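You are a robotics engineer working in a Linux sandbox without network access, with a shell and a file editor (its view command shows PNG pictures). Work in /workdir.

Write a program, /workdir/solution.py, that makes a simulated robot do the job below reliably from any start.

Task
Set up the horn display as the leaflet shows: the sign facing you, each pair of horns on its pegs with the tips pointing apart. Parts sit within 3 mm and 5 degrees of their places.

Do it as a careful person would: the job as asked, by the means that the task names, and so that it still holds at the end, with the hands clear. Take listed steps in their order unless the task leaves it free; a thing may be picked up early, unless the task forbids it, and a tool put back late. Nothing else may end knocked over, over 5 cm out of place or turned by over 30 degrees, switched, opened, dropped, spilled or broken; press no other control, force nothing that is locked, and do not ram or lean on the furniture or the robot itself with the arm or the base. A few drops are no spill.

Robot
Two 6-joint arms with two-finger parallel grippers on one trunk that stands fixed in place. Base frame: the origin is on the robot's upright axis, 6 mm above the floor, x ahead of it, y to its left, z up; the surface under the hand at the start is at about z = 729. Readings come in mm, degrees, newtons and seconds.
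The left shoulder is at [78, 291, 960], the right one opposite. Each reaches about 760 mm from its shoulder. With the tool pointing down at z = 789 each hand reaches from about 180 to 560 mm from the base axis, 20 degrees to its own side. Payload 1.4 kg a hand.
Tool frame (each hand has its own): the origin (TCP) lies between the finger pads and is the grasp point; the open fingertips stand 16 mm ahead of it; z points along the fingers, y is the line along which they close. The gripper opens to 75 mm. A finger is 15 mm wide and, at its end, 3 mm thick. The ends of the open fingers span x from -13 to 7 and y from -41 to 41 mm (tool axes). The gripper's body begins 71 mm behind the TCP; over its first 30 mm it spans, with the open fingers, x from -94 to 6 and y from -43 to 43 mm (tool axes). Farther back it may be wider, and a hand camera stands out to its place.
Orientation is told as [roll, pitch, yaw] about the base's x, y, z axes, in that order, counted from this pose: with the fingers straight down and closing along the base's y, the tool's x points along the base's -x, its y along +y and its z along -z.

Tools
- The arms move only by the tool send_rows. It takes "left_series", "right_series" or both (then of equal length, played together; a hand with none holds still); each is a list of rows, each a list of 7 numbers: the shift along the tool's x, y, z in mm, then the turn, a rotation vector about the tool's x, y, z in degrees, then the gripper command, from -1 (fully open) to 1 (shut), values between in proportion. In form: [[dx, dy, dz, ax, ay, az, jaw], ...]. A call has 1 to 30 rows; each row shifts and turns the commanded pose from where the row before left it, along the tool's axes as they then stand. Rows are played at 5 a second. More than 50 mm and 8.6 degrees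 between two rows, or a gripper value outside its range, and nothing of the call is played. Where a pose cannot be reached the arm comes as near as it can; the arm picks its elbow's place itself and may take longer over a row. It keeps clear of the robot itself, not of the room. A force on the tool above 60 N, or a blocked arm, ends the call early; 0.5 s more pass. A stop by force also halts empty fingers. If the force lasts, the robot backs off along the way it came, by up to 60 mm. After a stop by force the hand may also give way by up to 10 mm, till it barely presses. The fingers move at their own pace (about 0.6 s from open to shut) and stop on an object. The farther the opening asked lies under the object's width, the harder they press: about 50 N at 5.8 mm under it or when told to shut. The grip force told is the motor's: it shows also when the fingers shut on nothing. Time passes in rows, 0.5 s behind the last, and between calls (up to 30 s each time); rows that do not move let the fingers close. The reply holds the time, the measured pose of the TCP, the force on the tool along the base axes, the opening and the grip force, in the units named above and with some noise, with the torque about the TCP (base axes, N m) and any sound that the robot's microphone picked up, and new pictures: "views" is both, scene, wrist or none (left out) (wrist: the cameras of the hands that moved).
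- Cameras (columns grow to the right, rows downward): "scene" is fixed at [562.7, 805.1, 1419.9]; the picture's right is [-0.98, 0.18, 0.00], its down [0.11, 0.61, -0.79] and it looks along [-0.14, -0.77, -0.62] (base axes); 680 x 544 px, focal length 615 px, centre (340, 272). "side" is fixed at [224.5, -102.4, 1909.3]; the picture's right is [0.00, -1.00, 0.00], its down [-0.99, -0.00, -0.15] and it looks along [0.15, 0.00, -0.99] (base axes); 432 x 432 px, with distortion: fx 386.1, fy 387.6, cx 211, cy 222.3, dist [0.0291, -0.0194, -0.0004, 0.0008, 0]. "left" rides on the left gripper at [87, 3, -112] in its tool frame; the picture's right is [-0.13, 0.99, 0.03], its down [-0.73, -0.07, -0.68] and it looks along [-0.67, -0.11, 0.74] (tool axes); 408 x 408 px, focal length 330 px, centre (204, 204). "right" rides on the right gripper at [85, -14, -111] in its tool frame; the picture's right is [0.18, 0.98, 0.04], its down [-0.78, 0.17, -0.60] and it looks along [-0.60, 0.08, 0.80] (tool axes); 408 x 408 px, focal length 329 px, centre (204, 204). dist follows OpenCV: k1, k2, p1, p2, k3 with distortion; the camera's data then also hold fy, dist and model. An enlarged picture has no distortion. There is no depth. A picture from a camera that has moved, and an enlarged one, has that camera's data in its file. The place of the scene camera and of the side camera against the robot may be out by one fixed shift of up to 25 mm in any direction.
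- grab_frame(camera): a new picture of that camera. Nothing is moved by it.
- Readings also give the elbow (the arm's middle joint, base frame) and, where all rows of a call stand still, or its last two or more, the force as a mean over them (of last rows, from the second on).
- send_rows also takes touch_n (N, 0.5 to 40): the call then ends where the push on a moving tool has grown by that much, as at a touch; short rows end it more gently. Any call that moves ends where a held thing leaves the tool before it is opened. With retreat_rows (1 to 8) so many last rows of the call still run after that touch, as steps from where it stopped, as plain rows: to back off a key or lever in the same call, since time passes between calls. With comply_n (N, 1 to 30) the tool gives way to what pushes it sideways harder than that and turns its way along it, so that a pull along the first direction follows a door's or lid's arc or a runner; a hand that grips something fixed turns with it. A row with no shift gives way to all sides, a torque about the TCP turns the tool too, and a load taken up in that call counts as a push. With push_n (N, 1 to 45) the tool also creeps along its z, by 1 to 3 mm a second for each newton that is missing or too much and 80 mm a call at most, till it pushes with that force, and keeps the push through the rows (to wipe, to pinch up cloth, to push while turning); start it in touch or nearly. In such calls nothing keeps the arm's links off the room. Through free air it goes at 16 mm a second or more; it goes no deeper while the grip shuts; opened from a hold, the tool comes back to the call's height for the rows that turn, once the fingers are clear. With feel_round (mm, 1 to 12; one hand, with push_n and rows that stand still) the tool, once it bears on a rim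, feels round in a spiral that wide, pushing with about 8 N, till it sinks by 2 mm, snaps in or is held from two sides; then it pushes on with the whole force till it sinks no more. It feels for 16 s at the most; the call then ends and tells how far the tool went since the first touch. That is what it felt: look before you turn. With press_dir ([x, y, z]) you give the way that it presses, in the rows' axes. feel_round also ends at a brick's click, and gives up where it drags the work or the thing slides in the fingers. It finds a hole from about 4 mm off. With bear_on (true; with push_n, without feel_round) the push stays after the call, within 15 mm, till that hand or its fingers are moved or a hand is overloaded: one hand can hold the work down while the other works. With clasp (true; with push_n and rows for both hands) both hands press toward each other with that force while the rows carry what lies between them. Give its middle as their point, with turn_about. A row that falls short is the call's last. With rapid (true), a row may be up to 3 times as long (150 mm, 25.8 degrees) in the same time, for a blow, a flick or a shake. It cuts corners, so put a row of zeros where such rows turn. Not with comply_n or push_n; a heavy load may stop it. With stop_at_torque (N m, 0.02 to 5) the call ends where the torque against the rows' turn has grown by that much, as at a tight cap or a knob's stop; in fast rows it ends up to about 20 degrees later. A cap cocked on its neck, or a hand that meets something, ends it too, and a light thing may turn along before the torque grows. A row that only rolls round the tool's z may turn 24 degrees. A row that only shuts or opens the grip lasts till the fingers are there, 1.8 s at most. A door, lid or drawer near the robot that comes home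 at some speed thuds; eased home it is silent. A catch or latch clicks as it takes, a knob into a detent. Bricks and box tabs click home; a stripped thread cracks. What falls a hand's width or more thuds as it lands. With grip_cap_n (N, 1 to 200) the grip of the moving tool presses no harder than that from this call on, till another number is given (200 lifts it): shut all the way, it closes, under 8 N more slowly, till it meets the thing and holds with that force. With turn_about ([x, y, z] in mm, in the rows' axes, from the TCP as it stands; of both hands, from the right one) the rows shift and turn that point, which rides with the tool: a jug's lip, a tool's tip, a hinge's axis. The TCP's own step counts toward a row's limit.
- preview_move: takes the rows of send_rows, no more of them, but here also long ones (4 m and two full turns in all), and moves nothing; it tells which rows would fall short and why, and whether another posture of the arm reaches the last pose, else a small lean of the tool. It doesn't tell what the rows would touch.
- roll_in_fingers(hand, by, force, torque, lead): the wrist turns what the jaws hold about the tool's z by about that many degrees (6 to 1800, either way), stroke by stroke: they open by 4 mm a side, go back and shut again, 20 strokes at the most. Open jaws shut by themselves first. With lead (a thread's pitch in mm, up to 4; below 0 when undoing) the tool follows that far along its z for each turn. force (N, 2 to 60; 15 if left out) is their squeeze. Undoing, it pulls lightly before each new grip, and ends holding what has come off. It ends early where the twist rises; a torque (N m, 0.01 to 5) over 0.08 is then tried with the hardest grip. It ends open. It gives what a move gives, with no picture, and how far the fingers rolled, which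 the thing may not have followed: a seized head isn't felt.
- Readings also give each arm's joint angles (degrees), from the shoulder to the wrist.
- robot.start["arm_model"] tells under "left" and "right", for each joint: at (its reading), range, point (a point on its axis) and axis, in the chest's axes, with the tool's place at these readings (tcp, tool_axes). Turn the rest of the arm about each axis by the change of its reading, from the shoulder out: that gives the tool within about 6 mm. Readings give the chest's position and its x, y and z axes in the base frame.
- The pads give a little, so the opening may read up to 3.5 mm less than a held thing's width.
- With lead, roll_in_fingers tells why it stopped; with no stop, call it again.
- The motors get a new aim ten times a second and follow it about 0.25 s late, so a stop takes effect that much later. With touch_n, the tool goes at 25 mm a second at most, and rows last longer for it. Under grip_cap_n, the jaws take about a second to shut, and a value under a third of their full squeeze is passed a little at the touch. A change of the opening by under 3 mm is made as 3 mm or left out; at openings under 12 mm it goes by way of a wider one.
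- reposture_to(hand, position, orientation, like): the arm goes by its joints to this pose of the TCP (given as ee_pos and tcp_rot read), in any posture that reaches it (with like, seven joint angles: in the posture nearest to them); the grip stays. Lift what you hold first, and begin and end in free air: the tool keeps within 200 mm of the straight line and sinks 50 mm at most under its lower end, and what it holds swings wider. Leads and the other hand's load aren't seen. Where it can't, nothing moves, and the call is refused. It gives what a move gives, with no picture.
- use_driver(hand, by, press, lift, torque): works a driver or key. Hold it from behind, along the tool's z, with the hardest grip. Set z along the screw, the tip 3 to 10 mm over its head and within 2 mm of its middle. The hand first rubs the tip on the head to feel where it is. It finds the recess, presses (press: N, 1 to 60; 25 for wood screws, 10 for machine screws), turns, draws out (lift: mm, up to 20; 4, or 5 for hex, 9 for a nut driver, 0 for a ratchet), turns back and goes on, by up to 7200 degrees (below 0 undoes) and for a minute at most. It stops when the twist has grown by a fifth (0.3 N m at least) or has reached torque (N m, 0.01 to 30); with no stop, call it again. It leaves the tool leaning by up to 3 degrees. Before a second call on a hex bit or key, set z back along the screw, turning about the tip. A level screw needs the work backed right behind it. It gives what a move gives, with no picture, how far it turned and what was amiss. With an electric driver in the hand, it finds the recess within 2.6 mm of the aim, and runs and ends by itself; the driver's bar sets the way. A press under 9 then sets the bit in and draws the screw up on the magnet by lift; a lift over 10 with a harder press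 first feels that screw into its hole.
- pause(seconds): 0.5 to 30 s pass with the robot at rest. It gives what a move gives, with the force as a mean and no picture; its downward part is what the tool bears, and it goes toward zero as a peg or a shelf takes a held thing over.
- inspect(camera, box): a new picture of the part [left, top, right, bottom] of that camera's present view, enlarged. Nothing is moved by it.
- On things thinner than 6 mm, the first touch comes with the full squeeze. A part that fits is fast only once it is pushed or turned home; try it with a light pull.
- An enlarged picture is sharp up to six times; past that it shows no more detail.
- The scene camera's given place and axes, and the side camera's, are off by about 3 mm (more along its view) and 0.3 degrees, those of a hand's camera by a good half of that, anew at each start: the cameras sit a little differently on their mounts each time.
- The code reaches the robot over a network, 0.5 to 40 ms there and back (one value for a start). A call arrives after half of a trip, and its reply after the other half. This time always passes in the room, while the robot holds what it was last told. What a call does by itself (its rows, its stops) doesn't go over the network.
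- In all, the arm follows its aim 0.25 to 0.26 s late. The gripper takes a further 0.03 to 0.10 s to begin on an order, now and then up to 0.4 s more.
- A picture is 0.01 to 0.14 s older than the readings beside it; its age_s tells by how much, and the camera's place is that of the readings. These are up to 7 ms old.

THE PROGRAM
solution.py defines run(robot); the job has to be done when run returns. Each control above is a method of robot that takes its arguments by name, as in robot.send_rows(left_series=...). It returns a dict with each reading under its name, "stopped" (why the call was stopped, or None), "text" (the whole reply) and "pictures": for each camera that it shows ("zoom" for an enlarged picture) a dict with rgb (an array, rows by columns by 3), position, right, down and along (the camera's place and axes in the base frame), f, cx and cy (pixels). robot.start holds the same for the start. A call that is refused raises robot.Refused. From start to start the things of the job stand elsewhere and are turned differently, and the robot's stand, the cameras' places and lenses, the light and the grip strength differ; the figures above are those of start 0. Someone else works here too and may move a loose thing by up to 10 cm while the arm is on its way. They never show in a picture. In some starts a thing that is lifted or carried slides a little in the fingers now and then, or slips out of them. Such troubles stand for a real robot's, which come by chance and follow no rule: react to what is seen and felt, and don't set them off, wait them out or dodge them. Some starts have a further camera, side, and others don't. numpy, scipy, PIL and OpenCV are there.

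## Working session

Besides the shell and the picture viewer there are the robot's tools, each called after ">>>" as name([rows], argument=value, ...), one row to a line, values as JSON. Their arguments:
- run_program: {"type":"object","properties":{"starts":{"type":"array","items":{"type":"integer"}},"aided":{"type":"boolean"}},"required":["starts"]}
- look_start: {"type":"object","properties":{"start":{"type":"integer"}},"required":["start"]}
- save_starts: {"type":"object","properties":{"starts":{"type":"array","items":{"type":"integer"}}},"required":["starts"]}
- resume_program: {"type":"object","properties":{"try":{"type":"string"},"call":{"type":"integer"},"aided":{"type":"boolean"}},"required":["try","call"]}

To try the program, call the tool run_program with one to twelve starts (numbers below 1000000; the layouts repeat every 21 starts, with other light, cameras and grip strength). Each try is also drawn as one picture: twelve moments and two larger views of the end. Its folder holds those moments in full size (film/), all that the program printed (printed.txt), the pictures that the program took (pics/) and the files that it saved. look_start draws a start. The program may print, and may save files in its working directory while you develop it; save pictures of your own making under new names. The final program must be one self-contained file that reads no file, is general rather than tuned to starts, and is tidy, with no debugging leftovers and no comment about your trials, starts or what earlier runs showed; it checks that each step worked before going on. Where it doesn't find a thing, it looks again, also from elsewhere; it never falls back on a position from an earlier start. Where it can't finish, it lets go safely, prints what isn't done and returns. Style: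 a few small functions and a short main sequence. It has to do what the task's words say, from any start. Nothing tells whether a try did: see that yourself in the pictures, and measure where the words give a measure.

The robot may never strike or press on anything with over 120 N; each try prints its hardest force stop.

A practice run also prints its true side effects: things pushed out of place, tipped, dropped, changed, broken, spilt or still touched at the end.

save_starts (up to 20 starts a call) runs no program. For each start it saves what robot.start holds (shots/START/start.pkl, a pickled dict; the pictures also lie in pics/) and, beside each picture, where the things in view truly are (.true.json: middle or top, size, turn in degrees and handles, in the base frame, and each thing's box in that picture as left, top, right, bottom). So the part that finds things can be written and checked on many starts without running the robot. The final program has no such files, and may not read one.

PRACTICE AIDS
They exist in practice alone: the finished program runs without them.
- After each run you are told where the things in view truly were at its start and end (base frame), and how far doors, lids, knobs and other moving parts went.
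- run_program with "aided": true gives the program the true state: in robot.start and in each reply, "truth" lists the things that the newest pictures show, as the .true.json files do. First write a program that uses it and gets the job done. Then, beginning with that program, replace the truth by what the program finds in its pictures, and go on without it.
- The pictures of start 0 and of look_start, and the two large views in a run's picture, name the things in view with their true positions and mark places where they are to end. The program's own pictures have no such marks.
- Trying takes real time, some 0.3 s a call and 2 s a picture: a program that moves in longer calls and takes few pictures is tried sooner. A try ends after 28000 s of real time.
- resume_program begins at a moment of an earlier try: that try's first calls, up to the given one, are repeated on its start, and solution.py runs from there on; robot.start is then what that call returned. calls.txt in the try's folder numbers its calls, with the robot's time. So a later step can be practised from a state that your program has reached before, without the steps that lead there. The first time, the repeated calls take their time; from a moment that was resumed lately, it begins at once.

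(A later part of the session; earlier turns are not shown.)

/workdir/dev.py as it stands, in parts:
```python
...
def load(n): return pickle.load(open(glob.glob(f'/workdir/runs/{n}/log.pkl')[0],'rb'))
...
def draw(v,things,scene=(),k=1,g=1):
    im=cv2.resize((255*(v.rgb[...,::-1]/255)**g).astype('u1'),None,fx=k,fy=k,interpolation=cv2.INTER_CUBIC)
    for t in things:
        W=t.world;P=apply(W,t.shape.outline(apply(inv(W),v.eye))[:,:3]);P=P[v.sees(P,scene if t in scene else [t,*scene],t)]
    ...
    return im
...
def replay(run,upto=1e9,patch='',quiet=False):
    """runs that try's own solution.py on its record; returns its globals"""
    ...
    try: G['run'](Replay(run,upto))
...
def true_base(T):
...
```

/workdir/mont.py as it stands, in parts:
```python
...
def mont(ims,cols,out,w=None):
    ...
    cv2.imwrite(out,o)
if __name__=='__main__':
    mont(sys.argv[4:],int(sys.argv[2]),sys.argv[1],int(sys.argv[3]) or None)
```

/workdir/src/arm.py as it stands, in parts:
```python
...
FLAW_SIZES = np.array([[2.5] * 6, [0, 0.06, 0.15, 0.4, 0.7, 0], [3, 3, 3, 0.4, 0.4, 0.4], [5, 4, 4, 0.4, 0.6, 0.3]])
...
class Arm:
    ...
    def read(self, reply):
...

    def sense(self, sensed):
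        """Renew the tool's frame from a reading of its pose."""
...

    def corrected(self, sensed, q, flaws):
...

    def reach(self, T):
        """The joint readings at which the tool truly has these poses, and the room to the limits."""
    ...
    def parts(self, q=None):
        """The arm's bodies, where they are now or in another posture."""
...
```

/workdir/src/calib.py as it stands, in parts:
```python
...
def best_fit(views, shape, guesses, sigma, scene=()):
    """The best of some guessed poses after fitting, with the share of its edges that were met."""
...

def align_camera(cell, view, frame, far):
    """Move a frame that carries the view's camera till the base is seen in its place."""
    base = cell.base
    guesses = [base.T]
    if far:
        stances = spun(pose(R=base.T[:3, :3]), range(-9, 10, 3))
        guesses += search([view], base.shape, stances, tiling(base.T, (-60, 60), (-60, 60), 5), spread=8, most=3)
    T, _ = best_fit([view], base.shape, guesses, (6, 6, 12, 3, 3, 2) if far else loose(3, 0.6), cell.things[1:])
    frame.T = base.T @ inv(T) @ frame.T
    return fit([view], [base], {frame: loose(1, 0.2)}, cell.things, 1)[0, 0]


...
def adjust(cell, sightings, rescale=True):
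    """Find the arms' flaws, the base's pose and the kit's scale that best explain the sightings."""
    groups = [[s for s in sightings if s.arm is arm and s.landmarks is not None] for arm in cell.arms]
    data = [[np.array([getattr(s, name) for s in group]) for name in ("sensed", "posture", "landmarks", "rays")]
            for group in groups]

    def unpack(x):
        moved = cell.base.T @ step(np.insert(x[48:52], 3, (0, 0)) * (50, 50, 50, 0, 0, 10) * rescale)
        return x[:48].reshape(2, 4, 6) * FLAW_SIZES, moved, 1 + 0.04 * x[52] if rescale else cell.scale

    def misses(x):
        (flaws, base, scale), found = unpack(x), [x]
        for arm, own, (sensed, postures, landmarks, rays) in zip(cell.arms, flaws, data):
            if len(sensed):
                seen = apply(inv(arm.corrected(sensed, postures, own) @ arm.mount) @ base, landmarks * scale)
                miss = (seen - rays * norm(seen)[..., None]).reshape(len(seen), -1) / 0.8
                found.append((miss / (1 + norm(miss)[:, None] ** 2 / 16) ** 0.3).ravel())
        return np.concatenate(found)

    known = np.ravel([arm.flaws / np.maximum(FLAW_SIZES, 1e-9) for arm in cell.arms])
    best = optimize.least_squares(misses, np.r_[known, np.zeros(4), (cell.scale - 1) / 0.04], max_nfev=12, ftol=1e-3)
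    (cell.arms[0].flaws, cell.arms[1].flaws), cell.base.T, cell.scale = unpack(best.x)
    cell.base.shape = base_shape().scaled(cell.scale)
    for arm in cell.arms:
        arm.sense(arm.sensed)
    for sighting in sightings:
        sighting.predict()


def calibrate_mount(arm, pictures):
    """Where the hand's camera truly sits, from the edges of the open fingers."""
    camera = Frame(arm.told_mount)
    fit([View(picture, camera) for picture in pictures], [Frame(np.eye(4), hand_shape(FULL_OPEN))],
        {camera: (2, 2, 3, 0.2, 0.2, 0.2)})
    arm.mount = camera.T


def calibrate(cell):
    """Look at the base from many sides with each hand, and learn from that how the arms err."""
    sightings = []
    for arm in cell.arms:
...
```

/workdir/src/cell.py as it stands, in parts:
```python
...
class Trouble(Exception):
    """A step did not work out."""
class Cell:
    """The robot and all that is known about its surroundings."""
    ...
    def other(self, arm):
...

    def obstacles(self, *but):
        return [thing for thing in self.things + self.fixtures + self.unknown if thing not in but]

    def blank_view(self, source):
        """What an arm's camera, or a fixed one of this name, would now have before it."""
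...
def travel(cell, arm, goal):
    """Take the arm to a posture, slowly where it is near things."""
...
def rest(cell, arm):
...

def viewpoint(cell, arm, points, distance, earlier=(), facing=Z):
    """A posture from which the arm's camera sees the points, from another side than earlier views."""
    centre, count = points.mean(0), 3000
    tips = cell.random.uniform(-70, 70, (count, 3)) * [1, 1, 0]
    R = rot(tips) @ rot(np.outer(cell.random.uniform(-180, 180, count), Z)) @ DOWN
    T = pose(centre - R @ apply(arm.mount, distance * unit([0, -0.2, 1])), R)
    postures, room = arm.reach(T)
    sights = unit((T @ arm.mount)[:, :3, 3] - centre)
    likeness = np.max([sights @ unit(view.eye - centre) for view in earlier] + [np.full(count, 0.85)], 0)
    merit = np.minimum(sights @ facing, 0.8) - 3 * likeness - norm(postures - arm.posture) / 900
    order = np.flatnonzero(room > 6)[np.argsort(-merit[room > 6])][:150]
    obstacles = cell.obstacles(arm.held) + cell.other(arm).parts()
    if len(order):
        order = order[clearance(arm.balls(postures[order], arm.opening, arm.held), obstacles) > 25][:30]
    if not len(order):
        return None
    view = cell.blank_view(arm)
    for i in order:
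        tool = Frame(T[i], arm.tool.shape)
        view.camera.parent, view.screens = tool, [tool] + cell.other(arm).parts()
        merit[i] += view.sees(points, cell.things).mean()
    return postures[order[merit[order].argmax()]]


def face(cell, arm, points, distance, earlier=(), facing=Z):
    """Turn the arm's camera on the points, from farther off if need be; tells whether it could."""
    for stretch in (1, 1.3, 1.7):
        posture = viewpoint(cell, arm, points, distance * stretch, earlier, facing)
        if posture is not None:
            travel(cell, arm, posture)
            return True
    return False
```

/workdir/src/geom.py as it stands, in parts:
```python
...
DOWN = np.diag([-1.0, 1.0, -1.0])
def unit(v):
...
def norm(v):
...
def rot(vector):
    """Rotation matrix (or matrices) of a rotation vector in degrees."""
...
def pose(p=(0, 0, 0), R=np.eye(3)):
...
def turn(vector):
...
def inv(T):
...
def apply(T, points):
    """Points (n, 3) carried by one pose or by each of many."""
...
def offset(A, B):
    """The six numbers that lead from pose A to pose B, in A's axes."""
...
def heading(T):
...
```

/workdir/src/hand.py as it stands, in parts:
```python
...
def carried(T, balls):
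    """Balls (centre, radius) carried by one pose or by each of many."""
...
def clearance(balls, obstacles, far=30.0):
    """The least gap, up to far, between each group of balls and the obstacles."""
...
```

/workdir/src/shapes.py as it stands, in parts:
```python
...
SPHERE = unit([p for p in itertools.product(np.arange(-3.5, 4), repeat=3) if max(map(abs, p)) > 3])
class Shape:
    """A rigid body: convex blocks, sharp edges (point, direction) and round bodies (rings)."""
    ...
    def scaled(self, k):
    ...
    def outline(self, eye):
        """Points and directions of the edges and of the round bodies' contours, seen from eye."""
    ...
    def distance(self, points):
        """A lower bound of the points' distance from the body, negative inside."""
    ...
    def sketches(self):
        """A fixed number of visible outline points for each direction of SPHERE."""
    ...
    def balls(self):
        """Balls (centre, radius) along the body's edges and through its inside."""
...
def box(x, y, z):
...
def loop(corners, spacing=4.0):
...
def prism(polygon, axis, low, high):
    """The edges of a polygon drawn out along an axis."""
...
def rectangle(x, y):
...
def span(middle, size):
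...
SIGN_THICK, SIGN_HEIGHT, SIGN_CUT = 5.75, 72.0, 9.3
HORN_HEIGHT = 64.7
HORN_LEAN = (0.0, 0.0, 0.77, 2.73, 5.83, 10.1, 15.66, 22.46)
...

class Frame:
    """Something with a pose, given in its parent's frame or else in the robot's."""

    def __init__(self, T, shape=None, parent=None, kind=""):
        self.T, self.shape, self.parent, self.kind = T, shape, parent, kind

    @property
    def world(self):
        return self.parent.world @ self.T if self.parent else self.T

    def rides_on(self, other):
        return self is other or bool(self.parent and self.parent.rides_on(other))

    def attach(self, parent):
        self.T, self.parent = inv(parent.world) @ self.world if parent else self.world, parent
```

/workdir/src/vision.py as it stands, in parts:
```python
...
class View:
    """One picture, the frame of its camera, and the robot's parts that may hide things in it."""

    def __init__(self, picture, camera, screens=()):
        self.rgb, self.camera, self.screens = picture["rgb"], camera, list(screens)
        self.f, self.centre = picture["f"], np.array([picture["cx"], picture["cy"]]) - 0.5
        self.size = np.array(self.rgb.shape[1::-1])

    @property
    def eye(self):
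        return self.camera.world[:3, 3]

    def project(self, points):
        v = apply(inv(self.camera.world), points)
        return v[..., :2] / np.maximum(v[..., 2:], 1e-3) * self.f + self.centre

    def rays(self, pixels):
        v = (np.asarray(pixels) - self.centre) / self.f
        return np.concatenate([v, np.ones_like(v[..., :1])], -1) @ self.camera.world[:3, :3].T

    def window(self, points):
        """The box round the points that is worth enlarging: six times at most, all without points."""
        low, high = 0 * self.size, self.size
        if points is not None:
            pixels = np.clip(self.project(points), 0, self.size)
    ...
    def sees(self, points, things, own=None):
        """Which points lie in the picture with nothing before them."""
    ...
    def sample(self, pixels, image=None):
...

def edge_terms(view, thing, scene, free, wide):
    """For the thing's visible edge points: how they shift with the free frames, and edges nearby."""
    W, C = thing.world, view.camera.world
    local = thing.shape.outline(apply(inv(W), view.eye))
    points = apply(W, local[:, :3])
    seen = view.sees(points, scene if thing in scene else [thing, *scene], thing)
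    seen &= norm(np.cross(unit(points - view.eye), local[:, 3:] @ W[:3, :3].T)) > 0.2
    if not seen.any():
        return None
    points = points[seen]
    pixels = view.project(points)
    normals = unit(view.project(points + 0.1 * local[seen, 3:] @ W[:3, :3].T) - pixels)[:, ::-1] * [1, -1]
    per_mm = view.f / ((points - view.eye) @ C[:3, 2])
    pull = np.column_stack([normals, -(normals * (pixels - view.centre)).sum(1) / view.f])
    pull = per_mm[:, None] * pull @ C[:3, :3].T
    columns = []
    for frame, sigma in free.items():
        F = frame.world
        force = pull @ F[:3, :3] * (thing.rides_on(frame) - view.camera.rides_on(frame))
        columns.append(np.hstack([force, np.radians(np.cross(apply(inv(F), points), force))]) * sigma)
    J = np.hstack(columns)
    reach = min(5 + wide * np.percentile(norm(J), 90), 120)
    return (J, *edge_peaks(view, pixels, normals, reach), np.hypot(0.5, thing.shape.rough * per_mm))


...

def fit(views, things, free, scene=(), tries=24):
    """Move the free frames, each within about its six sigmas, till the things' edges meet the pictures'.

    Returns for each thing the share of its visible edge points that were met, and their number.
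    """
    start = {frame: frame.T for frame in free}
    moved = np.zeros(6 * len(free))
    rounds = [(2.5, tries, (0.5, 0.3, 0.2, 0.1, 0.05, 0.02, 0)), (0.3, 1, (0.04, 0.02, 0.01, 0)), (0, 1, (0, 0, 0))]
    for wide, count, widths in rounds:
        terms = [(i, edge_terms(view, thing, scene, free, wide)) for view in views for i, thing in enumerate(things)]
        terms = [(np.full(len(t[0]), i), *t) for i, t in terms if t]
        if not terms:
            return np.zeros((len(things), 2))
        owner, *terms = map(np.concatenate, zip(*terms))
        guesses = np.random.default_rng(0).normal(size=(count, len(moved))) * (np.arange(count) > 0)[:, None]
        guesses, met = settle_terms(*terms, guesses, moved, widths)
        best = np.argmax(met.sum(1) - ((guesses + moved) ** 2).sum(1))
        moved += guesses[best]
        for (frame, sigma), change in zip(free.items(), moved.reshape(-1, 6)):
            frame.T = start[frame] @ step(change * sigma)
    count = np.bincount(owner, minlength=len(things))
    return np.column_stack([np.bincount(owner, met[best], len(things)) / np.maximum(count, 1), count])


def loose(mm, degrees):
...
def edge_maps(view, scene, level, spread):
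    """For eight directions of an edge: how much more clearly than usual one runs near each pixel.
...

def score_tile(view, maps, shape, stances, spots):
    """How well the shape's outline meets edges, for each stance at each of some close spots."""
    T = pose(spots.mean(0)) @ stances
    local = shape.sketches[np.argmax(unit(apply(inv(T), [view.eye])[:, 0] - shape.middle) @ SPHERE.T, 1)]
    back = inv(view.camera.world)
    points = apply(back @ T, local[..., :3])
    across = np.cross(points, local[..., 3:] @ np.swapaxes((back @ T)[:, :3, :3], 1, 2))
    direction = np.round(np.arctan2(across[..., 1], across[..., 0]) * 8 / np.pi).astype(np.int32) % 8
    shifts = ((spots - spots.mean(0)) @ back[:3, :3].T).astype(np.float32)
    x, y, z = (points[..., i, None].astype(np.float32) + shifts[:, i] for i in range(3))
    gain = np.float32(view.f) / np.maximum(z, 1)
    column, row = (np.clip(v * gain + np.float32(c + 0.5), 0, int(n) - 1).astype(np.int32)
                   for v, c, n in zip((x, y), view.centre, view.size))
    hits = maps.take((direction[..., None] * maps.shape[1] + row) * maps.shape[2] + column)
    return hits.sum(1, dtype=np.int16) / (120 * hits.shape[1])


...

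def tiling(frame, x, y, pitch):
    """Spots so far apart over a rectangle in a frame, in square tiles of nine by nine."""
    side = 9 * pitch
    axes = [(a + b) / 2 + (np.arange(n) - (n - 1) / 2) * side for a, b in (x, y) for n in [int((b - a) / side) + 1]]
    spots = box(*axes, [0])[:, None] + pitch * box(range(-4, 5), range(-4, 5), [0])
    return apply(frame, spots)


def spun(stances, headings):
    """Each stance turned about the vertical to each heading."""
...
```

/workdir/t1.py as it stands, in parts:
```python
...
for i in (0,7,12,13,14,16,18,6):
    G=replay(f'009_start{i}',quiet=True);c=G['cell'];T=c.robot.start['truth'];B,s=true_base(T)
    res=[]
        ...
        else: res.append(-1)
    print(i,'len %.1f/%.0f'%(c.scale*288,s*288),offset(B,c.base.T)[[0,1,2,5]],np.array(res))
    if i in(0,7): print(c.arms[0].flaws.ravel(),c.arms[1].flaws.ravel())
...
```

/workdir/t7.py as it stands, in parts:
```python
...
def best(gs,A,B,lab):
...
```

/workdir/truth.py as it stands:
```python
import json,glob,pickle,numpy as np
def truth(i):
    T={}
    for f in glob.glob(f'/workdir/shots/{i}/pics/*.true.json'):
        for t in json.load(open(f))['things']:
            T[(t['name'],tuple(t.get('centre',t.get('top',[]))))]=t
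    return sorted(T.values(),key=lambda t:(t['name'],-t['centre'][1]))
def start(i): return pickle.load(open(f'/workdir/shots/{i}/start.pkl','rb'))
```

View /workdir/tmp/b.jpg

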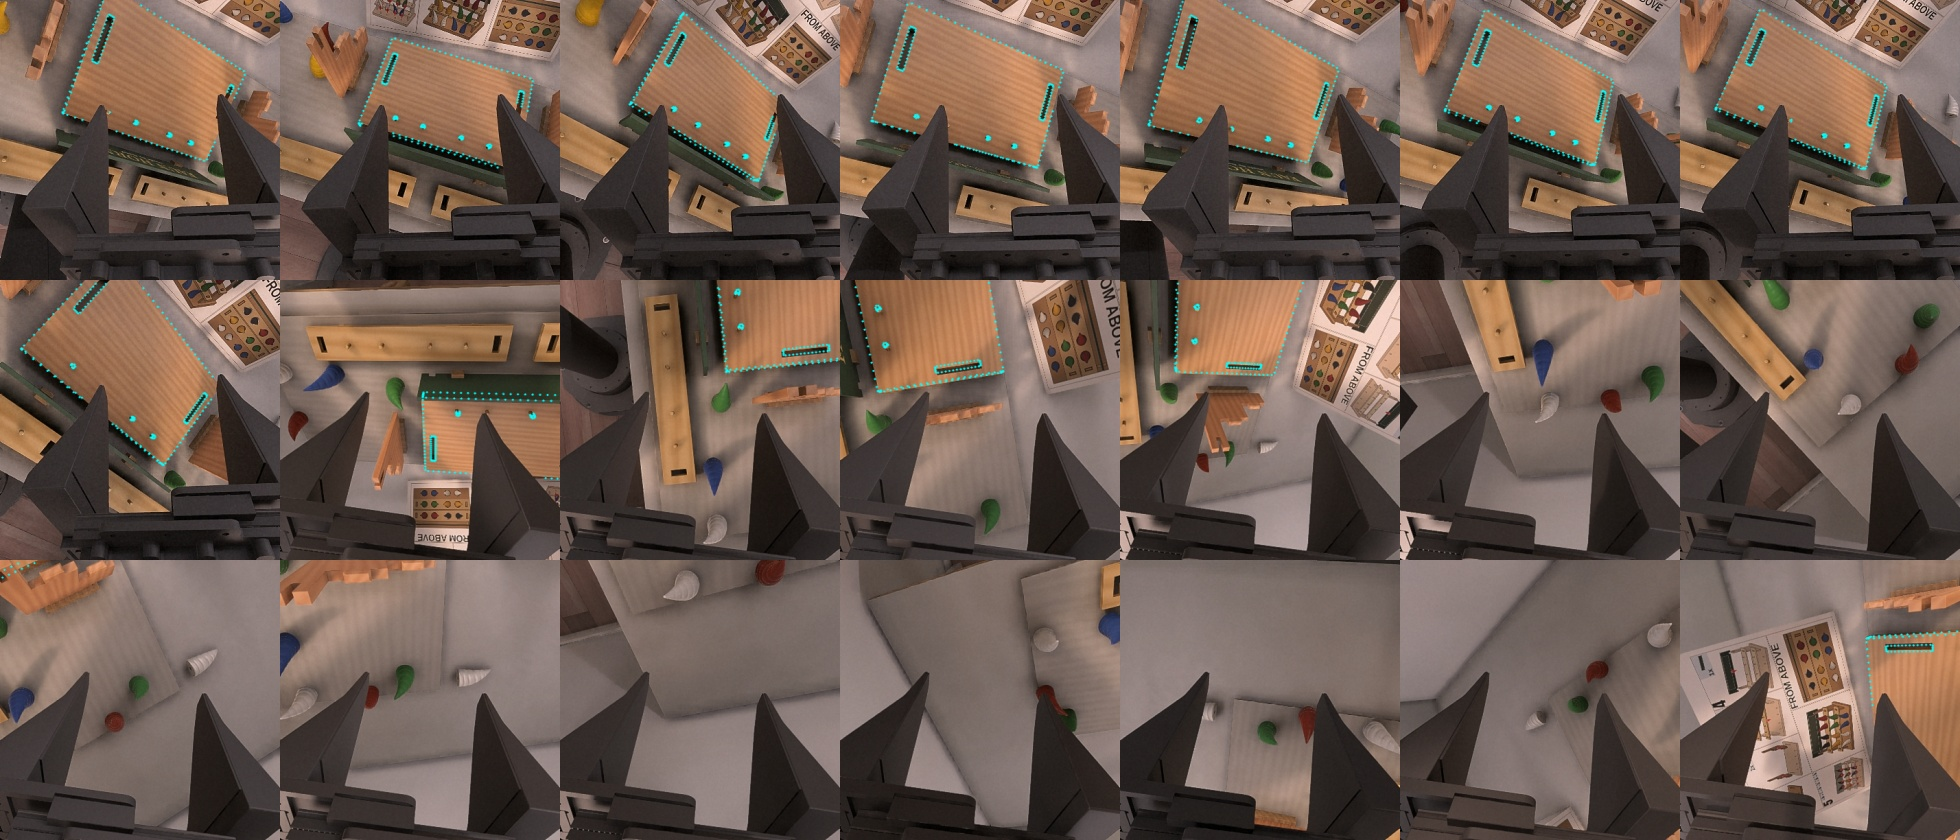

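```bash
cd /workdir && python - <<'E'
s=open('src/cell.py').read()
s=s[:s.index('def viewpoint(')]+'''def face(cell, arm, points, distance, earlier=(), facing=Z):
    """Turn the arm's camera on the points, otherwise than in earlier views; tells whether it could."""
    centre, count, random = points.mean(0), 4000, cell.random
    R = rot(random.uniform(-70, 70, (count, 3)) * [1, 1, 0]) @ rot(np.outer(random.uniform(0, 360, count), Z)) @ DOWN
    stretch = 1 + 0.8 * random.random(count) ** 2
    aims = apply(arm.mount, np.outer(distance * stretch, unit([0, -0.2, 1])))
    T = pose(centre, R) @ pose(-aims)
    postures, room = arm.reach(T)
    cameras = T @ arm.mount
    sights, novelty = unit(cameras[:, :3, 3] - centre), np.full(count, 2.0)
    for view in earlier:
        novelty = np.minimum(novelty, np.minimum(2 * norm(sights - unit(view.eye - centre)), 1)
                             + np.minimum(norm(cameras[:, :3, 0] - view.camera.world[:3, 0]), 1))
    merit = 0.5 * novelty + np.minimum(sights @ facing, 0.8) - 0.6 * stretch - norm(postures - arm.posture) / 900
    order = np.flatnonzero(room > 6)[np.argsort(-merit[room > 6])][:400]
    obstacles = cell.obstacles(arm.held) + cell.other(arm).parts()
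    if len(order):
        order = order[clearance(arm.balls(postures[order], arm.opening, arm.held), obstacles) > 25][:30]
    view = cell.blank_view(arm)
    for i in order:
        tool = Frame(T[i], arm.tool.shape)
        view.camera.parent, view.screens = tool, [tool] + obstacles[-5:]
        merit[i] += view.sees(points, cell.things).mean()
    if len(order):
        travel(cell, arm, postures[order[merit[order].argmax()]])
    return len(order) > 0
'''
s=s.replace('''    def obstacles(self''','''    def shape(self, kind):
        return kit_shape(kind, round(self.scale, 4))

    def grounded(self, points):
        """The points let down onto the mat or the bench beside it."""
        on_mat = self.mat.shape.distance(apply(inv(self.mat.T), points.reshape(-1, 3)) * [1, 1, 0] - Z) < 0
        levels = self.mat.T[2, 3] - MAT_THICK * self.scale * ~on_mat
        return points * [1, 1, 0] + levels.reshape(points.shape[:-1] + (1,)) * Z

    def obstacles(self''')
open('src/cell.py','w').write(s)

s=open('src/shapes.py').read()
s=s.replace('''class Frame:''','''def mat_shape():
    x, y = span(0, 315), span(0, 806)
    return Shape([box(x, y, (-MAT_THICK, 0))], prism(rectangle(x, y), 2, -MAT_THICK, 0), rough=0.8)


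def sheet_shape(*rectangles):
    """Print on a sheet, seen from +z with +x up; the first rectangle is the whole."""
    return Shape([box(*rectangles[0], (-2, 0))],
                 np.vstack([loop(np.insert(rectangle(*r), 2, 0, 1), 2) for r in rectangles]), rough=0.6)


@functools.lru_cache(maxsize=16)
def kit_shape(kind, scale):
    makers = {"base": base_shape, "side": side_shape, "shelf": shelf_shape, "sign": sign_shape, "horn": horn_shape,
              "mat": mat_shape, "plan": lambda: sheet_shape(tuple(map(span, (0, 0), PLAN_SIZE))),
              "leaflet": lambda: sheet_shape(((0, 298), span(0, 418)), tuple(map(span, PLAN_AT, PLAN_SIZE)))}
    return makers[kind]().scaled(scale)


class Frame:''').replace('''HORN_HEIGHT = 64.7''','''MAT_THICK, PLAN_AT, PLAN_SIZE = 10.6, (65.0, -125.0), (90.0, 136.0)
HORN_HEIGHT = 64.7''').replace('''    def rides_on(''','''    @property
    def middle(self):
        return apply(self.world, self.shape.middle)

    @property
    def corners(self):
        return apply(self.world, self.shape.corners)

    def rides_on(''')
open('src/shapes.py','w').write(s)

s=open('src/vision.py').read()
a=s.index('def score_tile');b=s.index('def tiling')
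s=s[:a]+'''def score_tile(view, maps, free, shape, stances, spots):
    """For each stance at each of some close spots: how much of its outline meets edges, and is in sight."""
    T = inv(view.camera.world) @ pose(spots.mean(0)) @ stances
    local = shape.sketches[np.argmax(unit(inv(T)[:, :3, 3] - shape.middle) @ SPHERE.T, 1)]
    points = apply(T, local[..., :3])
    across = np.cross(points, local[..., 3:] @ np.swapaxes(T[:, :3, :3], 1, 2))
    direction = np.round(np.arctan2(across[..., 1], across[..., 0]) * 8 / np.pi).astype(np.int32) % 8
    shifts = ((spots - spots.mean(0)) @ view.camera.world[:3, :3]).astype(np.float32)
    x, y, z = (points[..., i, None].astype(np.float32) + shifts[:, i] for i in range(3))
    gain = np.float32(view.f) / np.maximum(z, 1)
    column, row = (np.clip(v * gain + np.float32(c + 0.5), 0, int(n) - 1).astype(np.int32)
                   for v, c, n in zip((x, y), view.centre, view.size))
    pixels = row * free.shape[1] + column
    hits = maps.take(direction[..., None] * free.size + pixels).sum(1, dtype=np.int16) / 120
    return np.array([hits, free.take(pixels).sum(1, dtype=np.int16)]) / pixels.shape[1]


def search(views, shape, stances, tiles, scene=(), spread=4.0, most=8):
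    """Poses at which the pictures seem to show the shape, the likeliest first."""
    height = apply(stances, [shape.middle])[:, 0, 2].mean() + 8
    totals = np.zeros((len(tiles), 2, len(stances), tiles.shape[1]), np.float16)
    for view in views:
        maps, free = edge_maps(view, scene, tiles[..., 2].mean() + height, spread)
        in_sight = view.sample(view.project(tiles + height * Z), free.view(np.uint8)).mean(1) > 0.15
        for i in np.flatnonzero(in_sight | (len(views) == 1)):
            totals[i] += score_tile(view, maps, free, shape, stances, tiles[i])
    found = []
    for spots, (met, seen) in zip(tiles, totals):
        scores = met / (seen + 2)
        stance, spot = np.unravel_index(scores.argmax(), scores.shape)
        found.append((scores.max(), pose(spots[spot]) @ stances[stance]))
    return [T for _, T in sorted(found, key=lambda pair: -pair[0])[:most]]


'''+s[b:]
open('src/vision.py','w').write(s)

s=open('src/calib.py').read()
a=s.index('def align_camera');b=s.index('def calibrate_mount')
s=s[:a]+'''def apparent_base(cell, view):
    """Where the base seems to be to a camera whose own pose is only roughly known."""
    base = cell.base
    stances, tiles = spun(pose(R=base.T[:3, :3]), range(-9, 10, 3)), tiling(base.T, (-60, 60), (-60, 60), 5)
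    guesses = [base.T] + search([view], base.shape, stances, tiles, spread=8, most=3)
    return best_fit([view], base.shape, guesses, (6, 6, 12, 3, 3, 2), cell.things[1:])[0]


class Sighting:
    """A hand camera's view with the arm's readings, and the directions in which it saw landmarks."""

    def __init__(self, cell, arm):
        self.view, self.arm = cell.view(arm), arm
        self.sensed, self.posture, self.marks = arm.sensed, arm.posture, {}

    def measure(self, cell, thing, guess):
        seen, view = Frame(guess, thing.shape), self.view
        others = [other for other in cell.things if other is not thing]
        share, count = fit([view], [seen], {seen: loose(3, 0.5)}, others, 12)[0]
        points = thing.shape.outline(apply(inv(seen.T), view.eye))[:, :3]
        self.marks.pop(thing, None)
        if share > 0.42 and count > 0.3 * len(points):
            points = points[view.sees(apply(seen.T, points), others)]
            points = points[np.linspace(0, len(points) - 1, 12).astype(int)]
            self.marks[thing] = points / cell.scale, unit(apply(inv(view.camera.world) @ seen.T, points))


def adjust(cell, sightings):
    """Find the arms' flaws, the things' poses and the kit's scale that best explain the sightings."""
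    poses = np.array([thing.T for thing in cell.things])
    data = [[np.array(column) for column in zip(*[(s.sensed, s.posture, cell.things.index(thing), *marks)
                                                  for s in sightings if s.arm is arm for thing, marks in s.marks.items()])]
            for arm in cell.arms]

    def unpack(x):
        moves = x[49:].reshape(-1, 4)
        moved = pose(poses[:, :3, 3] + 50 * moves[:, :3], rot(10 * moves[:, 3:] * Z) @ poses[:, :3, :3])
        return x[:48].reshape(2, 4, 6) * FLAW_SIZES, 1 + 0.04 * x[48], moved

    def misses(x):
        (flaws, scale, moved), found = unpack(x), [x]
        for arm, own, columns in zip(cell.arms, flaws, data):
            if columns:
                sensed, postures, which, landmarks, rays = columns
                seen = apply(inv(arm.corrected(sensed, postures, own) @ arm.mount) @ moved[which], landmarks * scale)
                miss = (seen - rays * norm(seen)[..., None]).reshape(len(seen), -1) / 1.2
                found.append((miss / (1 + norm(miss)[:, None] ** 2 / 9) ** 0.35).ravel())
        return np.concatenate(found)

    known = np.r_[np.ravel([arm.flaws / np.maximum(FLAW_SIZES, 1e-9) for arm in cell.arms]), (cell.scale - 1) / 0.04]
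    flaws, cell.scale, moved = unpack(optimize.least_squares(misses, np.r_[known, np.zeros(4 * len(poses))], max_nfev=12, ftol=1e-3).x)
    for thing, T in zip(cell.things, moved):
        thing.T, thing.shape = T, cell.shape(thing.kind)
    for arm, own in zip(cell.arms, flaws):
        arm.flaws = own
        arm.sense(arm.sensed)
    for s in sightings:
        s.view.camera.parent.T = s.arm.corrected(s.sensed, s.posture, s.arm.flaws)


def refine(cell, sightings):
    """Measure every known thing anew in every sighting, and adjust to that."""
    for sighting, thing in itertools.product(sightings, cell.things):
        sighting.measure(cell, thing, thing.T)
    adjust(cell, sightings)


'''+s[b:]
s=s[:s.index('    for arm in cell.arms:\n        rest(cell, cell.other(arm))')]+'''    for arm in cell.arms:
        rest(cell, cell.other(arm))
        own = []
        for _ in range(12):
            points = apply(cell.base.T, cell.base.shape.edges[::8, :3] * [1, 1, 0] + Z)
            if sum(bool(s.marks) for s in own) < 8 and face(cell, arm, points, 340, [s.view for s in own]):
                own.append(Sighting(cell, arm))
                own[-1].measure(cell, cell.base, apparent_base(cell, own[-1].view))
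                if len(own) % 3 == 0:
                    adjust(cell, sightings + own)
        if sum(bool(s.marks) for s in own) < 4:
            raise Trouble(f"the {arm.hand} hand's camera could not make out the base")
        sightings += own
    adjust(cell, sightings)
    refine(cell, sightings)
    return sightings
'''
open('src/calib.py','w').write(s)
E
cat > src/survey.py <<'E'

# ---------------------------------------------------------------- finding the parts
KIT = {"shelf": 2, "sign": 1, "side": 2, "horn": 12}
HORN_BALANCE = np.array([2.0, 0, 19.0])


def resting(shape, turns, gap=0.0):
    """Poses with these turns in which the shape's middle is over the origin and its lowest point at gap."""
    T = pose(R=turns)
    return pose(-apply(T, [shape.middle])[:, 0] * [1, 1, 0] + np.outer(gap - apply(T, shape.corners)[..., 2].min(1), Z)) @ T


def stances_of(kind, shape):
    """The ways in which a part may stand or lie: for each, its poses and how far it may differ from them."""
    upright, level, tipped = np.eye(3)[None], (2, 2, 2, 0.2, 0.2, 2), (2, 2, 2, 5, 5, 12)
    if kind == "horn":
        lying = []
        for roll in range(0, 360, 45):
            poses = resting(shape, rot(np.outer(range(60, 125), Y)) @ rot(Z * roll))
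            lying.append(poses[apply(poses, [HORN_BALANCE])[:, 0, 2].argmin()])
        return [(spun(np.eye(4), range(0, 360, 15)), (1.5, 1.5, 1.5, 0.2, 0.2, 6)), (spun(lying, range(0, 360, 15)), tipped)]
    return [(spun(resting(shape, upright, 8.0 * (kind == "shelf")), np.linspace(0, 360 if kind == "side" else 180, 60, False)), level)]


def nearest_views(cell, views, thing, most=6):
    """The views that show the thing best."""
    points = carried(thing.world, thing.shape.balls)[::3, :3]
    others = [other for other in cell.things if other is not thing]
    merits = [view.sees(points, others).mean() * min(view.f / norm(view.eye - thing.middle), 1.3) for view in views]
    return [views[i] for i in np.argsort(merits)[::-1][:most] if merits[i] > 0.1]


def overlaps(thing, others):
    return clearance(carried(thing.world, thing.shape.balls), others) < -2.5


def candidates(cell, views, kind, tiles, wanted):
    """Parts of a kind that the views show apart from the known things, the surest first, with their marks."""
    shape, found, chosen = cell.shape(kind), [], []
    for stances, sigma in stances_of(kind, shape):
        sure = [thing for mark, thing in chosen if mark > 0.55]
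        if len(sure) >= wanted:
            break
        for T in search(views, shape, stances, cell.grounded(tiles), cell.things + sure, 5, 5 * (wanted - len(sure)) + 5):
            thing = Frame(T, shape, kind=kind)
            if not overlaps(thing, sure):
                share, count = fit(nearest_views(cell, views, thing), [thing], {thing: sigma}, cell.things + sure, 12)[0]
                found.append((share * count / (count + 15), thing))
                sure += [thing] * int(found[-1][0] > 0.55)
        chosen = []
        for mark, thing in sorted(found, key=lambda pair: -pair[0]):
            if not overlaps(thing, cell.things + [other for _, other in chosen]):
                chosen.append((mark, thing))
    return chosen


def find_fixture(cell, views, kind, guess, stance, reach, sigma):
    shape = cell.shape(kind)
    stances = spun(pose(R=cell.base.T[:3, :3]) @ stance, range(-12, 13, 2))
    tiles = tiling(cell.base.T @ pose(np.multiply(guess, cell.scale)), (-reach, reach), (-reach, reach), 5)
    return best_fit(views, shape, search(views, shape, stances, tiles, spread=7, most=3), sigma, cell.things)
E
cat > t3.py <<'E'
from dev import *
def surveyed(run):
    """cell with the current source, fed with a recorded try's views"""
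    G=replay(run,quiet=True);o=G['cell'];c=Cell(o.robot);c.scale=o.scale
    for a,b in zip(c.arms,o.arms): a.flaws,a.mount=b.flaws,b.mount;a.posture=b.posture;a.sense(b.sensed)
    c.base=Frame(o.base.T,c.shape('base'),kind='base');c.things=[c.base];S=[]
    def V(v):
        w=View.__new__(View);w.__dict__=v.__dict__;return w
    for s in G['S']+G['SV']:
        n=Sighting.__new__(Sighting);n.view=V(s.view);n.arm=c.arms[o.arms.index(s.arm)];n.sensed,n.posture,n.marks=s.sensed,s.posture,{};S.append(n)
    return c,S,[(k,V(v)) for k,v in G['FV']]
def resid(c,S): return np.percentile([np.sqrt((norm(p-r*norm(p)[:,None])**2).mean()) for s in S for t,(l,r) in s.marks.items() for p in [apply(inv(s.view.camera.world)@t.T,l*c.scale)]],[50,90,100])
if __name__=='__main__':
  for i in sys.argv[1:]:
    c,S,FV=surveyed(f'009_start{i}');T=c.robot.start['truth'];B,s=true_base(T);t0=time.time()
    refine(c,S);V=[s.view for s in S];c.mat=Frame(c.base.T@pose(np.array([-57.5,0,-19.5])*c.scale),c.shape('mat'));out=[]
    for kind in ('shelf','sign','side'):
        ch=candidates(c,V,kind,tiling(c.base.T,(-230,100),(-400,400),6),KIT[kind]);c.things+=[t for _,t in ch[:KIT[kind]]];out.append((np.array([m for m,_ in ch[:3]])*100).astype(int))
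    t1=time.time();refine(c,S);refine(c,S);t2=time.time()
    print(i,*out,'len %.1f/%.0f'%(c.scale*288,s*288),resid(c,S),np.array([(t.T[2,3]-c.base.T[2,3])/c.scale for t in c.things[1:]]))
    ch=candidates(c,V,'horn',tiling(c.base.T,(-240,260),(-540,540),4),12);t3=time.time()
    print('   horns',(np.array([m*(1 if t.T[2,2]>.9 else -1) for m,t in ch[:16]])*100).astype(int),'lying',sum(t['tilt']>20 for t in T),'t %.0f %.0f %.0f'%(t1-t0,t2-t1,t3-t2))
    c.things+=[t for _,t in ch[:12]]
    pickle.dump((c.scale,[a.flaws for a in c.arms],[(t.kind,t.T) for t in c.things]),open(f'tmp/w{i}.pkl','wb'))
E
python t3.py 0 7 12 13 > tmp/o1 & python t3.py 14 16 18 6; wait; cat tmp/o1
```

```text
calls 102 real 4 cpu 4 MB 145
14 [54 46 28] [50 21 15] [48 36 17] len 299.4/298 [0.6 1.8 2.8] [ -2.4  -3.1 -19.2  -5.   -4.6]
   horns [ 69 -67  66  61  56 -55  54  48  47  47  43 -34  34 -34 -32 -32] lying 2 t 14 2 18
calls 100 real 4 cpu 42 MB 192
16 [46 46 29] [46 27 15] [43 41 20] len 294.4/293 [0.5 1.3 2.5] [ -1.6  -3.5 -19.2  -4.9  -4.8]
   horns [ 69  66  65  63  62  62  62  58  58  55  51 -50 -30  29  25  25] lying 1 t 13 2 16
calls 101 real 4 cpu 78 MB 226
18 [44 41 26] [47 20 20] [40 32 21] len 286.6/287 [0.6 1.5 2.5] [ -3.2  -1.5 -19.2  -5.1  -5. ]
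   horns [71 67 60 58 57 56 52 52 51 50 43 39 33 25 24 23] lying 0 t 15 3 18
calls 100 real 4 cpu 117 MB 253
6 [43 43 29] [45 17] [34 27 22] len 292.0/293 [0.8 2.6 5. ] [ -4.2  -1.9 -19.4  -4.7  -3.4]
   horns [ 68  56  55  55  53  53  49 -48  44  43  38  38  33 -30  28 -28] lying 1 t 16 3 20
calls 101 real 4 cpu 4 MB 145
0 [51 51 36] [53 24 19] [40 39 17] len 300.0/299 [0.5 1.4 2.7] [ -1.9  -2.4 -19.1  -4.9  -5.6]
   horns [ 78  74  68  66  65  63  63  58  57  51 -47 -41  32  29  27  27] lying 2 t 14 2 18
calls 101 real 4 cpu 42 MB 191
7 [52 42 32] [50 22 13] [40 33 19] len 288.3/288 [0.6 1.5 2.3] [ -3.4  -2.5 -19.   -4.5  -5.6]
   horns [ 71  68  67  66  61  56  53  51  48  46  42  31  30  30  28 -27] lying 0 t 14 3 19
calls 101 real 4 cpu 82 MB 223
12 [52 48 28] [51 25 24] [45 43 25] len 289.2/289 [0.4 1.  1.5] [ -2.6  -3.1 -19.4  -4.5  -4.6]
   horns [ 75  67  66  65  62  61  59 -58 -56  44  40  39  30  30  28  28] lying 2 t 15 3 15
calls 101 real 4 cpu 118 MB 254
13 [53 50 23] [59 27 22] [44 36 32] len 279.7/279 [0.6 1.1 3.3] [ -2.3  -0.4 -18.9  -5.5 -15.5]
   horns [ 70  65  64  62  61  59  56  52 -47 -44 -39  39  35  34  32  30] lying 3 t 14 2 18
```

```bash
cd /workdir && python - <<'E'
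s=open('src/survey.py').read()
s=s.replace('''def overlaps(''','''def fit_in_views(cell, views, thing, sigma, scene):
    """Fit the thing to the views that show it best; returns the share of its edges met in them."""
    views = nearest_views(cell, views, thing)
    fit(views, [thing], {thing: sigma}, scene, 12, 1.0)
    marks = np.zeros((len(views), 2))
    for mark, view in zip(marks, views):
        seen = Frame(thing.T, thing.shape)
        mark[:] = fit([view], [seen], {seen: loose(1, 0.3)}, [other for other in scene if other is not thing], 4)[0]
    return marks.prod(1).sum() / (marks[:, 1].sum() + 15)


def overlaps(''').replace('''                share, count = fit(nearest_views(cell, views, thing), [thing], {thing: sigma}, cell.things + sure, 12)[0]
                found.append((share * count / (count + 15), thing))
''','''                found.append((fit_in_views(cell, views, thing, sigma, cell.things + sure), thing))
''')
open('src/survey.py','w').write(s)
s=open('src/vision.py').read()
s=s.replace("def edge_terms(view, thing, scene, free, wide):","def edge_terms(view, thing, scene, free, wide, slack):").replace("np.hypot(0.5, thing.shape.rough * per_mm))","np.hypot(0.5, max(thing.shape.rough, slack) * per_mm))").replace("scene=(), tries=24):","scene=(), tries=24, slack=0.0):").replace("scene, free, wide)) for","scene, free, wide, slack))\n                 for")
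open('src/vision.py','w').write(s)
E
cat >> dev.py <<'E'
def true_things(T):
    s=[t for t in T if 'sign' in t['name']][0]['size'][0]/288;out=[]
    for t in T:
        k=[k for k in ('side','shelf','sign','horn') if k in t['name']][0];R=rot(Z*(t['yaw']+90))
        f=Frame(pose(t['centre']-R@{'side':Z*65,'shelf':Z*0.9,'sign':Z*36,'horn':np.array([3.9,0,32.6])}[k]*s,R),kit_shape(k,s),kind=k);f.tilt=t['tilt'];f.colour=t['name'].split()[0];out.append(f)
    return out
def compare(things,T):
    tr=true_things(T);A=np.array([t.middle for t in tr]);B=np.array([t.middle for t in things]);M=np.eye(4)
    for lim in (40,10,5):
        D=norm(apply(M,A)[:,None]-B);j=D.argmin(1);ok=D.min(1)<lim;a,b=A[ok],B[j[ok]];R=Rotation.align_vectors(b-b.mean(0),a-a.mean(0))[0].as_matrix();M=pose(b.mean(0)-R@a.mean(0),R)
    D=norm(apply(M,A)[:,None]-B);return D.min(1),[things[j] for j in D.argmin(1)],tr,M
E
cat >> t3.py <<'E'
    print('   err',compare(c.things,T)[0].round().astype(int))
E
python t3.py 0 7 12 13 > tmp/o1 & python t3.py 14 16 18 6 | grep -v calls; wait; grep -v calls tmp/o1
```

```text
14 [70 56 18] [61 19] [55 49 23] len 299.4/298 [0.6 1.8 2.9] [ -3.   -2.9 -19.1  -5.1  -4.5]
   horns [ 78  76  75  74  74  72  72 -72  65 -64  62  55  34  33  30  29] lying 2 t 17 3 20
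   err [1 2 1 1 1 3 1 2 2 1 2 2 3 3 3 8]
16 [61 57 29] [55 31 20] [51 50 22] len 294.5/293 [0.5 1.3 2.5] [ -1.7  -3.6 -19.3  -4.9  -4.9]
   horns [ 79  75  75  74  74  70  69  68  68  66  60 -55 -31  31  29  29] lying 1 t 15 2 17
   err [2 3 0 2 2 2 4 2 3 4 2 1 2 3 2 2]
18 [55 47 28] [59 24 23] [48 47 24] len 286.6/287 [0.6 1.5 2.6] [ -3.3  -1.7 -19.3  -5.2  -5. ]
   horns [77 77 72 69 67 65 65 60 59 57 46 45 35 30 28 27] lying 0 t 14 2 17
   err [1 1 0 2 1 0 0 2 1 1 1 1 1 1 2 0]
6 [57 56 33] [61 19] [53 46 25] len 292.0/293 [0.8 2.6 4.9] [ -2.1  -4.  -19.5  -4.5  -3.7]
   horns [ 79  77  77  75  74  68 -66  63  62  61  61  53  34  33  33  31] lying 1 t 14 3 20
   err [1 1 1 2 1 2 1 1 2 1 3 1 2 2 1 1]
0 [63 60 21] [71 26 24] [50 48 20] len 300.2/299 [0.5 1.5 2.7] [ -2.   -2.5 -19.2  -4.8  -5.8]
   horns [ 87  85  84  83  76  75  75  74  71  67 -53 -52  35  34  34  29] lying 2 t 16 3 20
   err [1 1 2 1 1 4 2 1 2 3 1 2 2 2 1 1]
7 [66 59 23] [59 30 15] [51 49 23] len 288.2/288 [0.6 1.4 2.2] [ -3.5  -2.7 -19.1  -5.6  -4.5]
   horns [86 84 77 76 73 70 69 67 62 61 57 48 33 32 32 30] lying 0 t 15 2 17
   err [1 1 0 1 1 1 2 1 1 1 1 1 1 2 1 1]
12 [59 56 24] [62 33 28] [51 50 20] len 289.2/289 [0.4 1.  1.5] [ -2.6  -3.1 -19.4  -4.6  -4.5]
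   horns [ 83  80  77  72 -71  69  67  64 -63  56  53  48  35  31  30  30] lying 2 t 14 2 16
   err [1 1 1 1 1 1 1 1 3 0 1 2 2 2 1 1]
13 [65 63 26] [69 31 29] [54 52 35] len 279.4/279 [0.6 1.1 3.3] [ -2.2  -1.4 -18.8  -5.2  -4.6]
   horns [ 83  82  80  79  78  78  74  70 -70 -53  50  36  36 -34  33 -31] lying 3 t 12 2 17
   err [  1   1   1   2   1   3   1   1   2   4   2   3   2   4 171   3]
```

```bash
cd /workdir && cat > t4.py <<'E'
from t3 import *
def world(i):
    c,S,FV=surveyed(f'009_start{i}');c.scale,fl,th=pickle.load(open(f'tmp/w{i}.pkl','rb'))
    c.things=[Frame(T,c.shape(k),kind=k) for k,T in th];c.base=c.things[0]
    for a,f in zip(c.arms,fl): a.flaws=f
    for s in S: s.view.camera.parent.T = s.arm.corrected(s.sensed, s.posture, s.arm.flaws)
    c.mat=Frame(c.base.T@pose(np.array([-57.5,0,-19.5])*c.scale),c.shape('mat'))
    return c,S,FV
def crop(v,p,r=50,things=(),k=2):
    u=v.project(p);return cv2.getRectSubPix(draw(v,things,k=k),(2*r*k,2*r*k),tuple(float(x) for x in u*k))
if __name__=='__main__':
  ims=[];im2=[]
  for i in (13,0,7,12,14,16,18,6):
    c,S,FV=world(i);V=[s.view for s in S]
    if i==13:
        e,m,tr,M=compare(c.things,c.robot.start['truth']);h=tr[14];h.T=M@h.T
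        ims+=[crop(v,h.middle) for v in nearest_views(c,V,h,8)]
    T,m=find_fixture(c,V[16:],'mat',(-57,0,-19.3),np.eye(4),20,(3,3,.5,0,0,.5));o=offset(c.base.T,T)
    L,m2=find_fixture(c,V,'leaflet',(145,0,-30),turn(-Y*60),60,(4,4,3,1,1,1));o2=inv(c.base.T)@L
    P=Frame(L@pose(np.r_[PLAN_AT,0]*c.scale),c.shape('plan'));P0=P.T;m3=fit_in_views(c,V,P,loose(3,1),c.things)
    print(i,round(c.scale,3),'mat %.2f'%m,o[[0,1,2,5]]/c.scale,'leaf %.2f'%m2,o2[:3,3]/c.scale,heading(o2).round(),np.degrees(np.arccos(o2[2,2])).round(1),'plan %.2f'%m3,offset(P0,P.T))
    v=nearest_views(c,V,P)[0];fit([v],[P],{P:loose(2,1)},c.things)
    g=apply(P.T,box(np.linspace(50,-50,140),np.linspace(72,-72,200),[0])*c.scale);im2.append(v.sample(v.project(g)).reshape(140,200,3)[...,::-1])
  mont(ims+[ims[0]*0]*(8-len(ims))+im2,8,'tmp/a.png')
E
python t4.py | grep -v calls
```

```text
Traceback (most recent call last):
  File "/workdir/t4.py", line 19, in <module>
    L,m2=find_fixture(c,V,'leaflet',(145,0,-30),turn(-Y*60),60,(4,4,3,1,1,1));o2=inv(c.base.T)@L
         ~~~~~~~~~~~~^^^^^^^^^^^^^^^^^^^^^^^^^^^^^^^^^^^^^^^^^^^^^^^^^^^^^^^^
  File "/workdir/src/survey.py", line 71, in find_fixture
    return best_fit(views, shape, search(views, shape, stances, tiles, spread=7, most=3), sigma, cell.things)
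                                  ~~~~~~^^^^^^^^^^^^^^^^^^^^^^^^^^^^^^^^^^^^^^^^^^^^^^^^
  File "/workdir/src/vision.py", line 199, in search
    totals[i] += score_tile(view, maps, free, shape, stances, tiles[i])
                 ~~~~~~~~~~^^^^^^^^^^^^^^^^^^^^^^^^^^^^^^^^^^^^^^^^^^^^
  File "/workdir/src/vision.py", line 177, in score_tile
    local = shape.sketches[np.argmax(unit(inv(T)[:, :3, 3] - shape.middle) @ SPHERE.T, 1)]
            ^^^^^^^^^^^^^^
  File "/workdir/src/shapes.py", line 68, in sketches
    sketches.append(points[np.linspace(0, len(points) - 1, int(self.radius / 2) + 6).astype(int)])
                    ~~~~~~^^^^^^^^^^^^^^^^^^^^^^^^^^^^^^^^^^^^^^^^^^^^^^^^^^^^^^^^^^^^^^^^^^^^^^^
IndexError: index 0 is out of bounds for axis 0 with size 0
```

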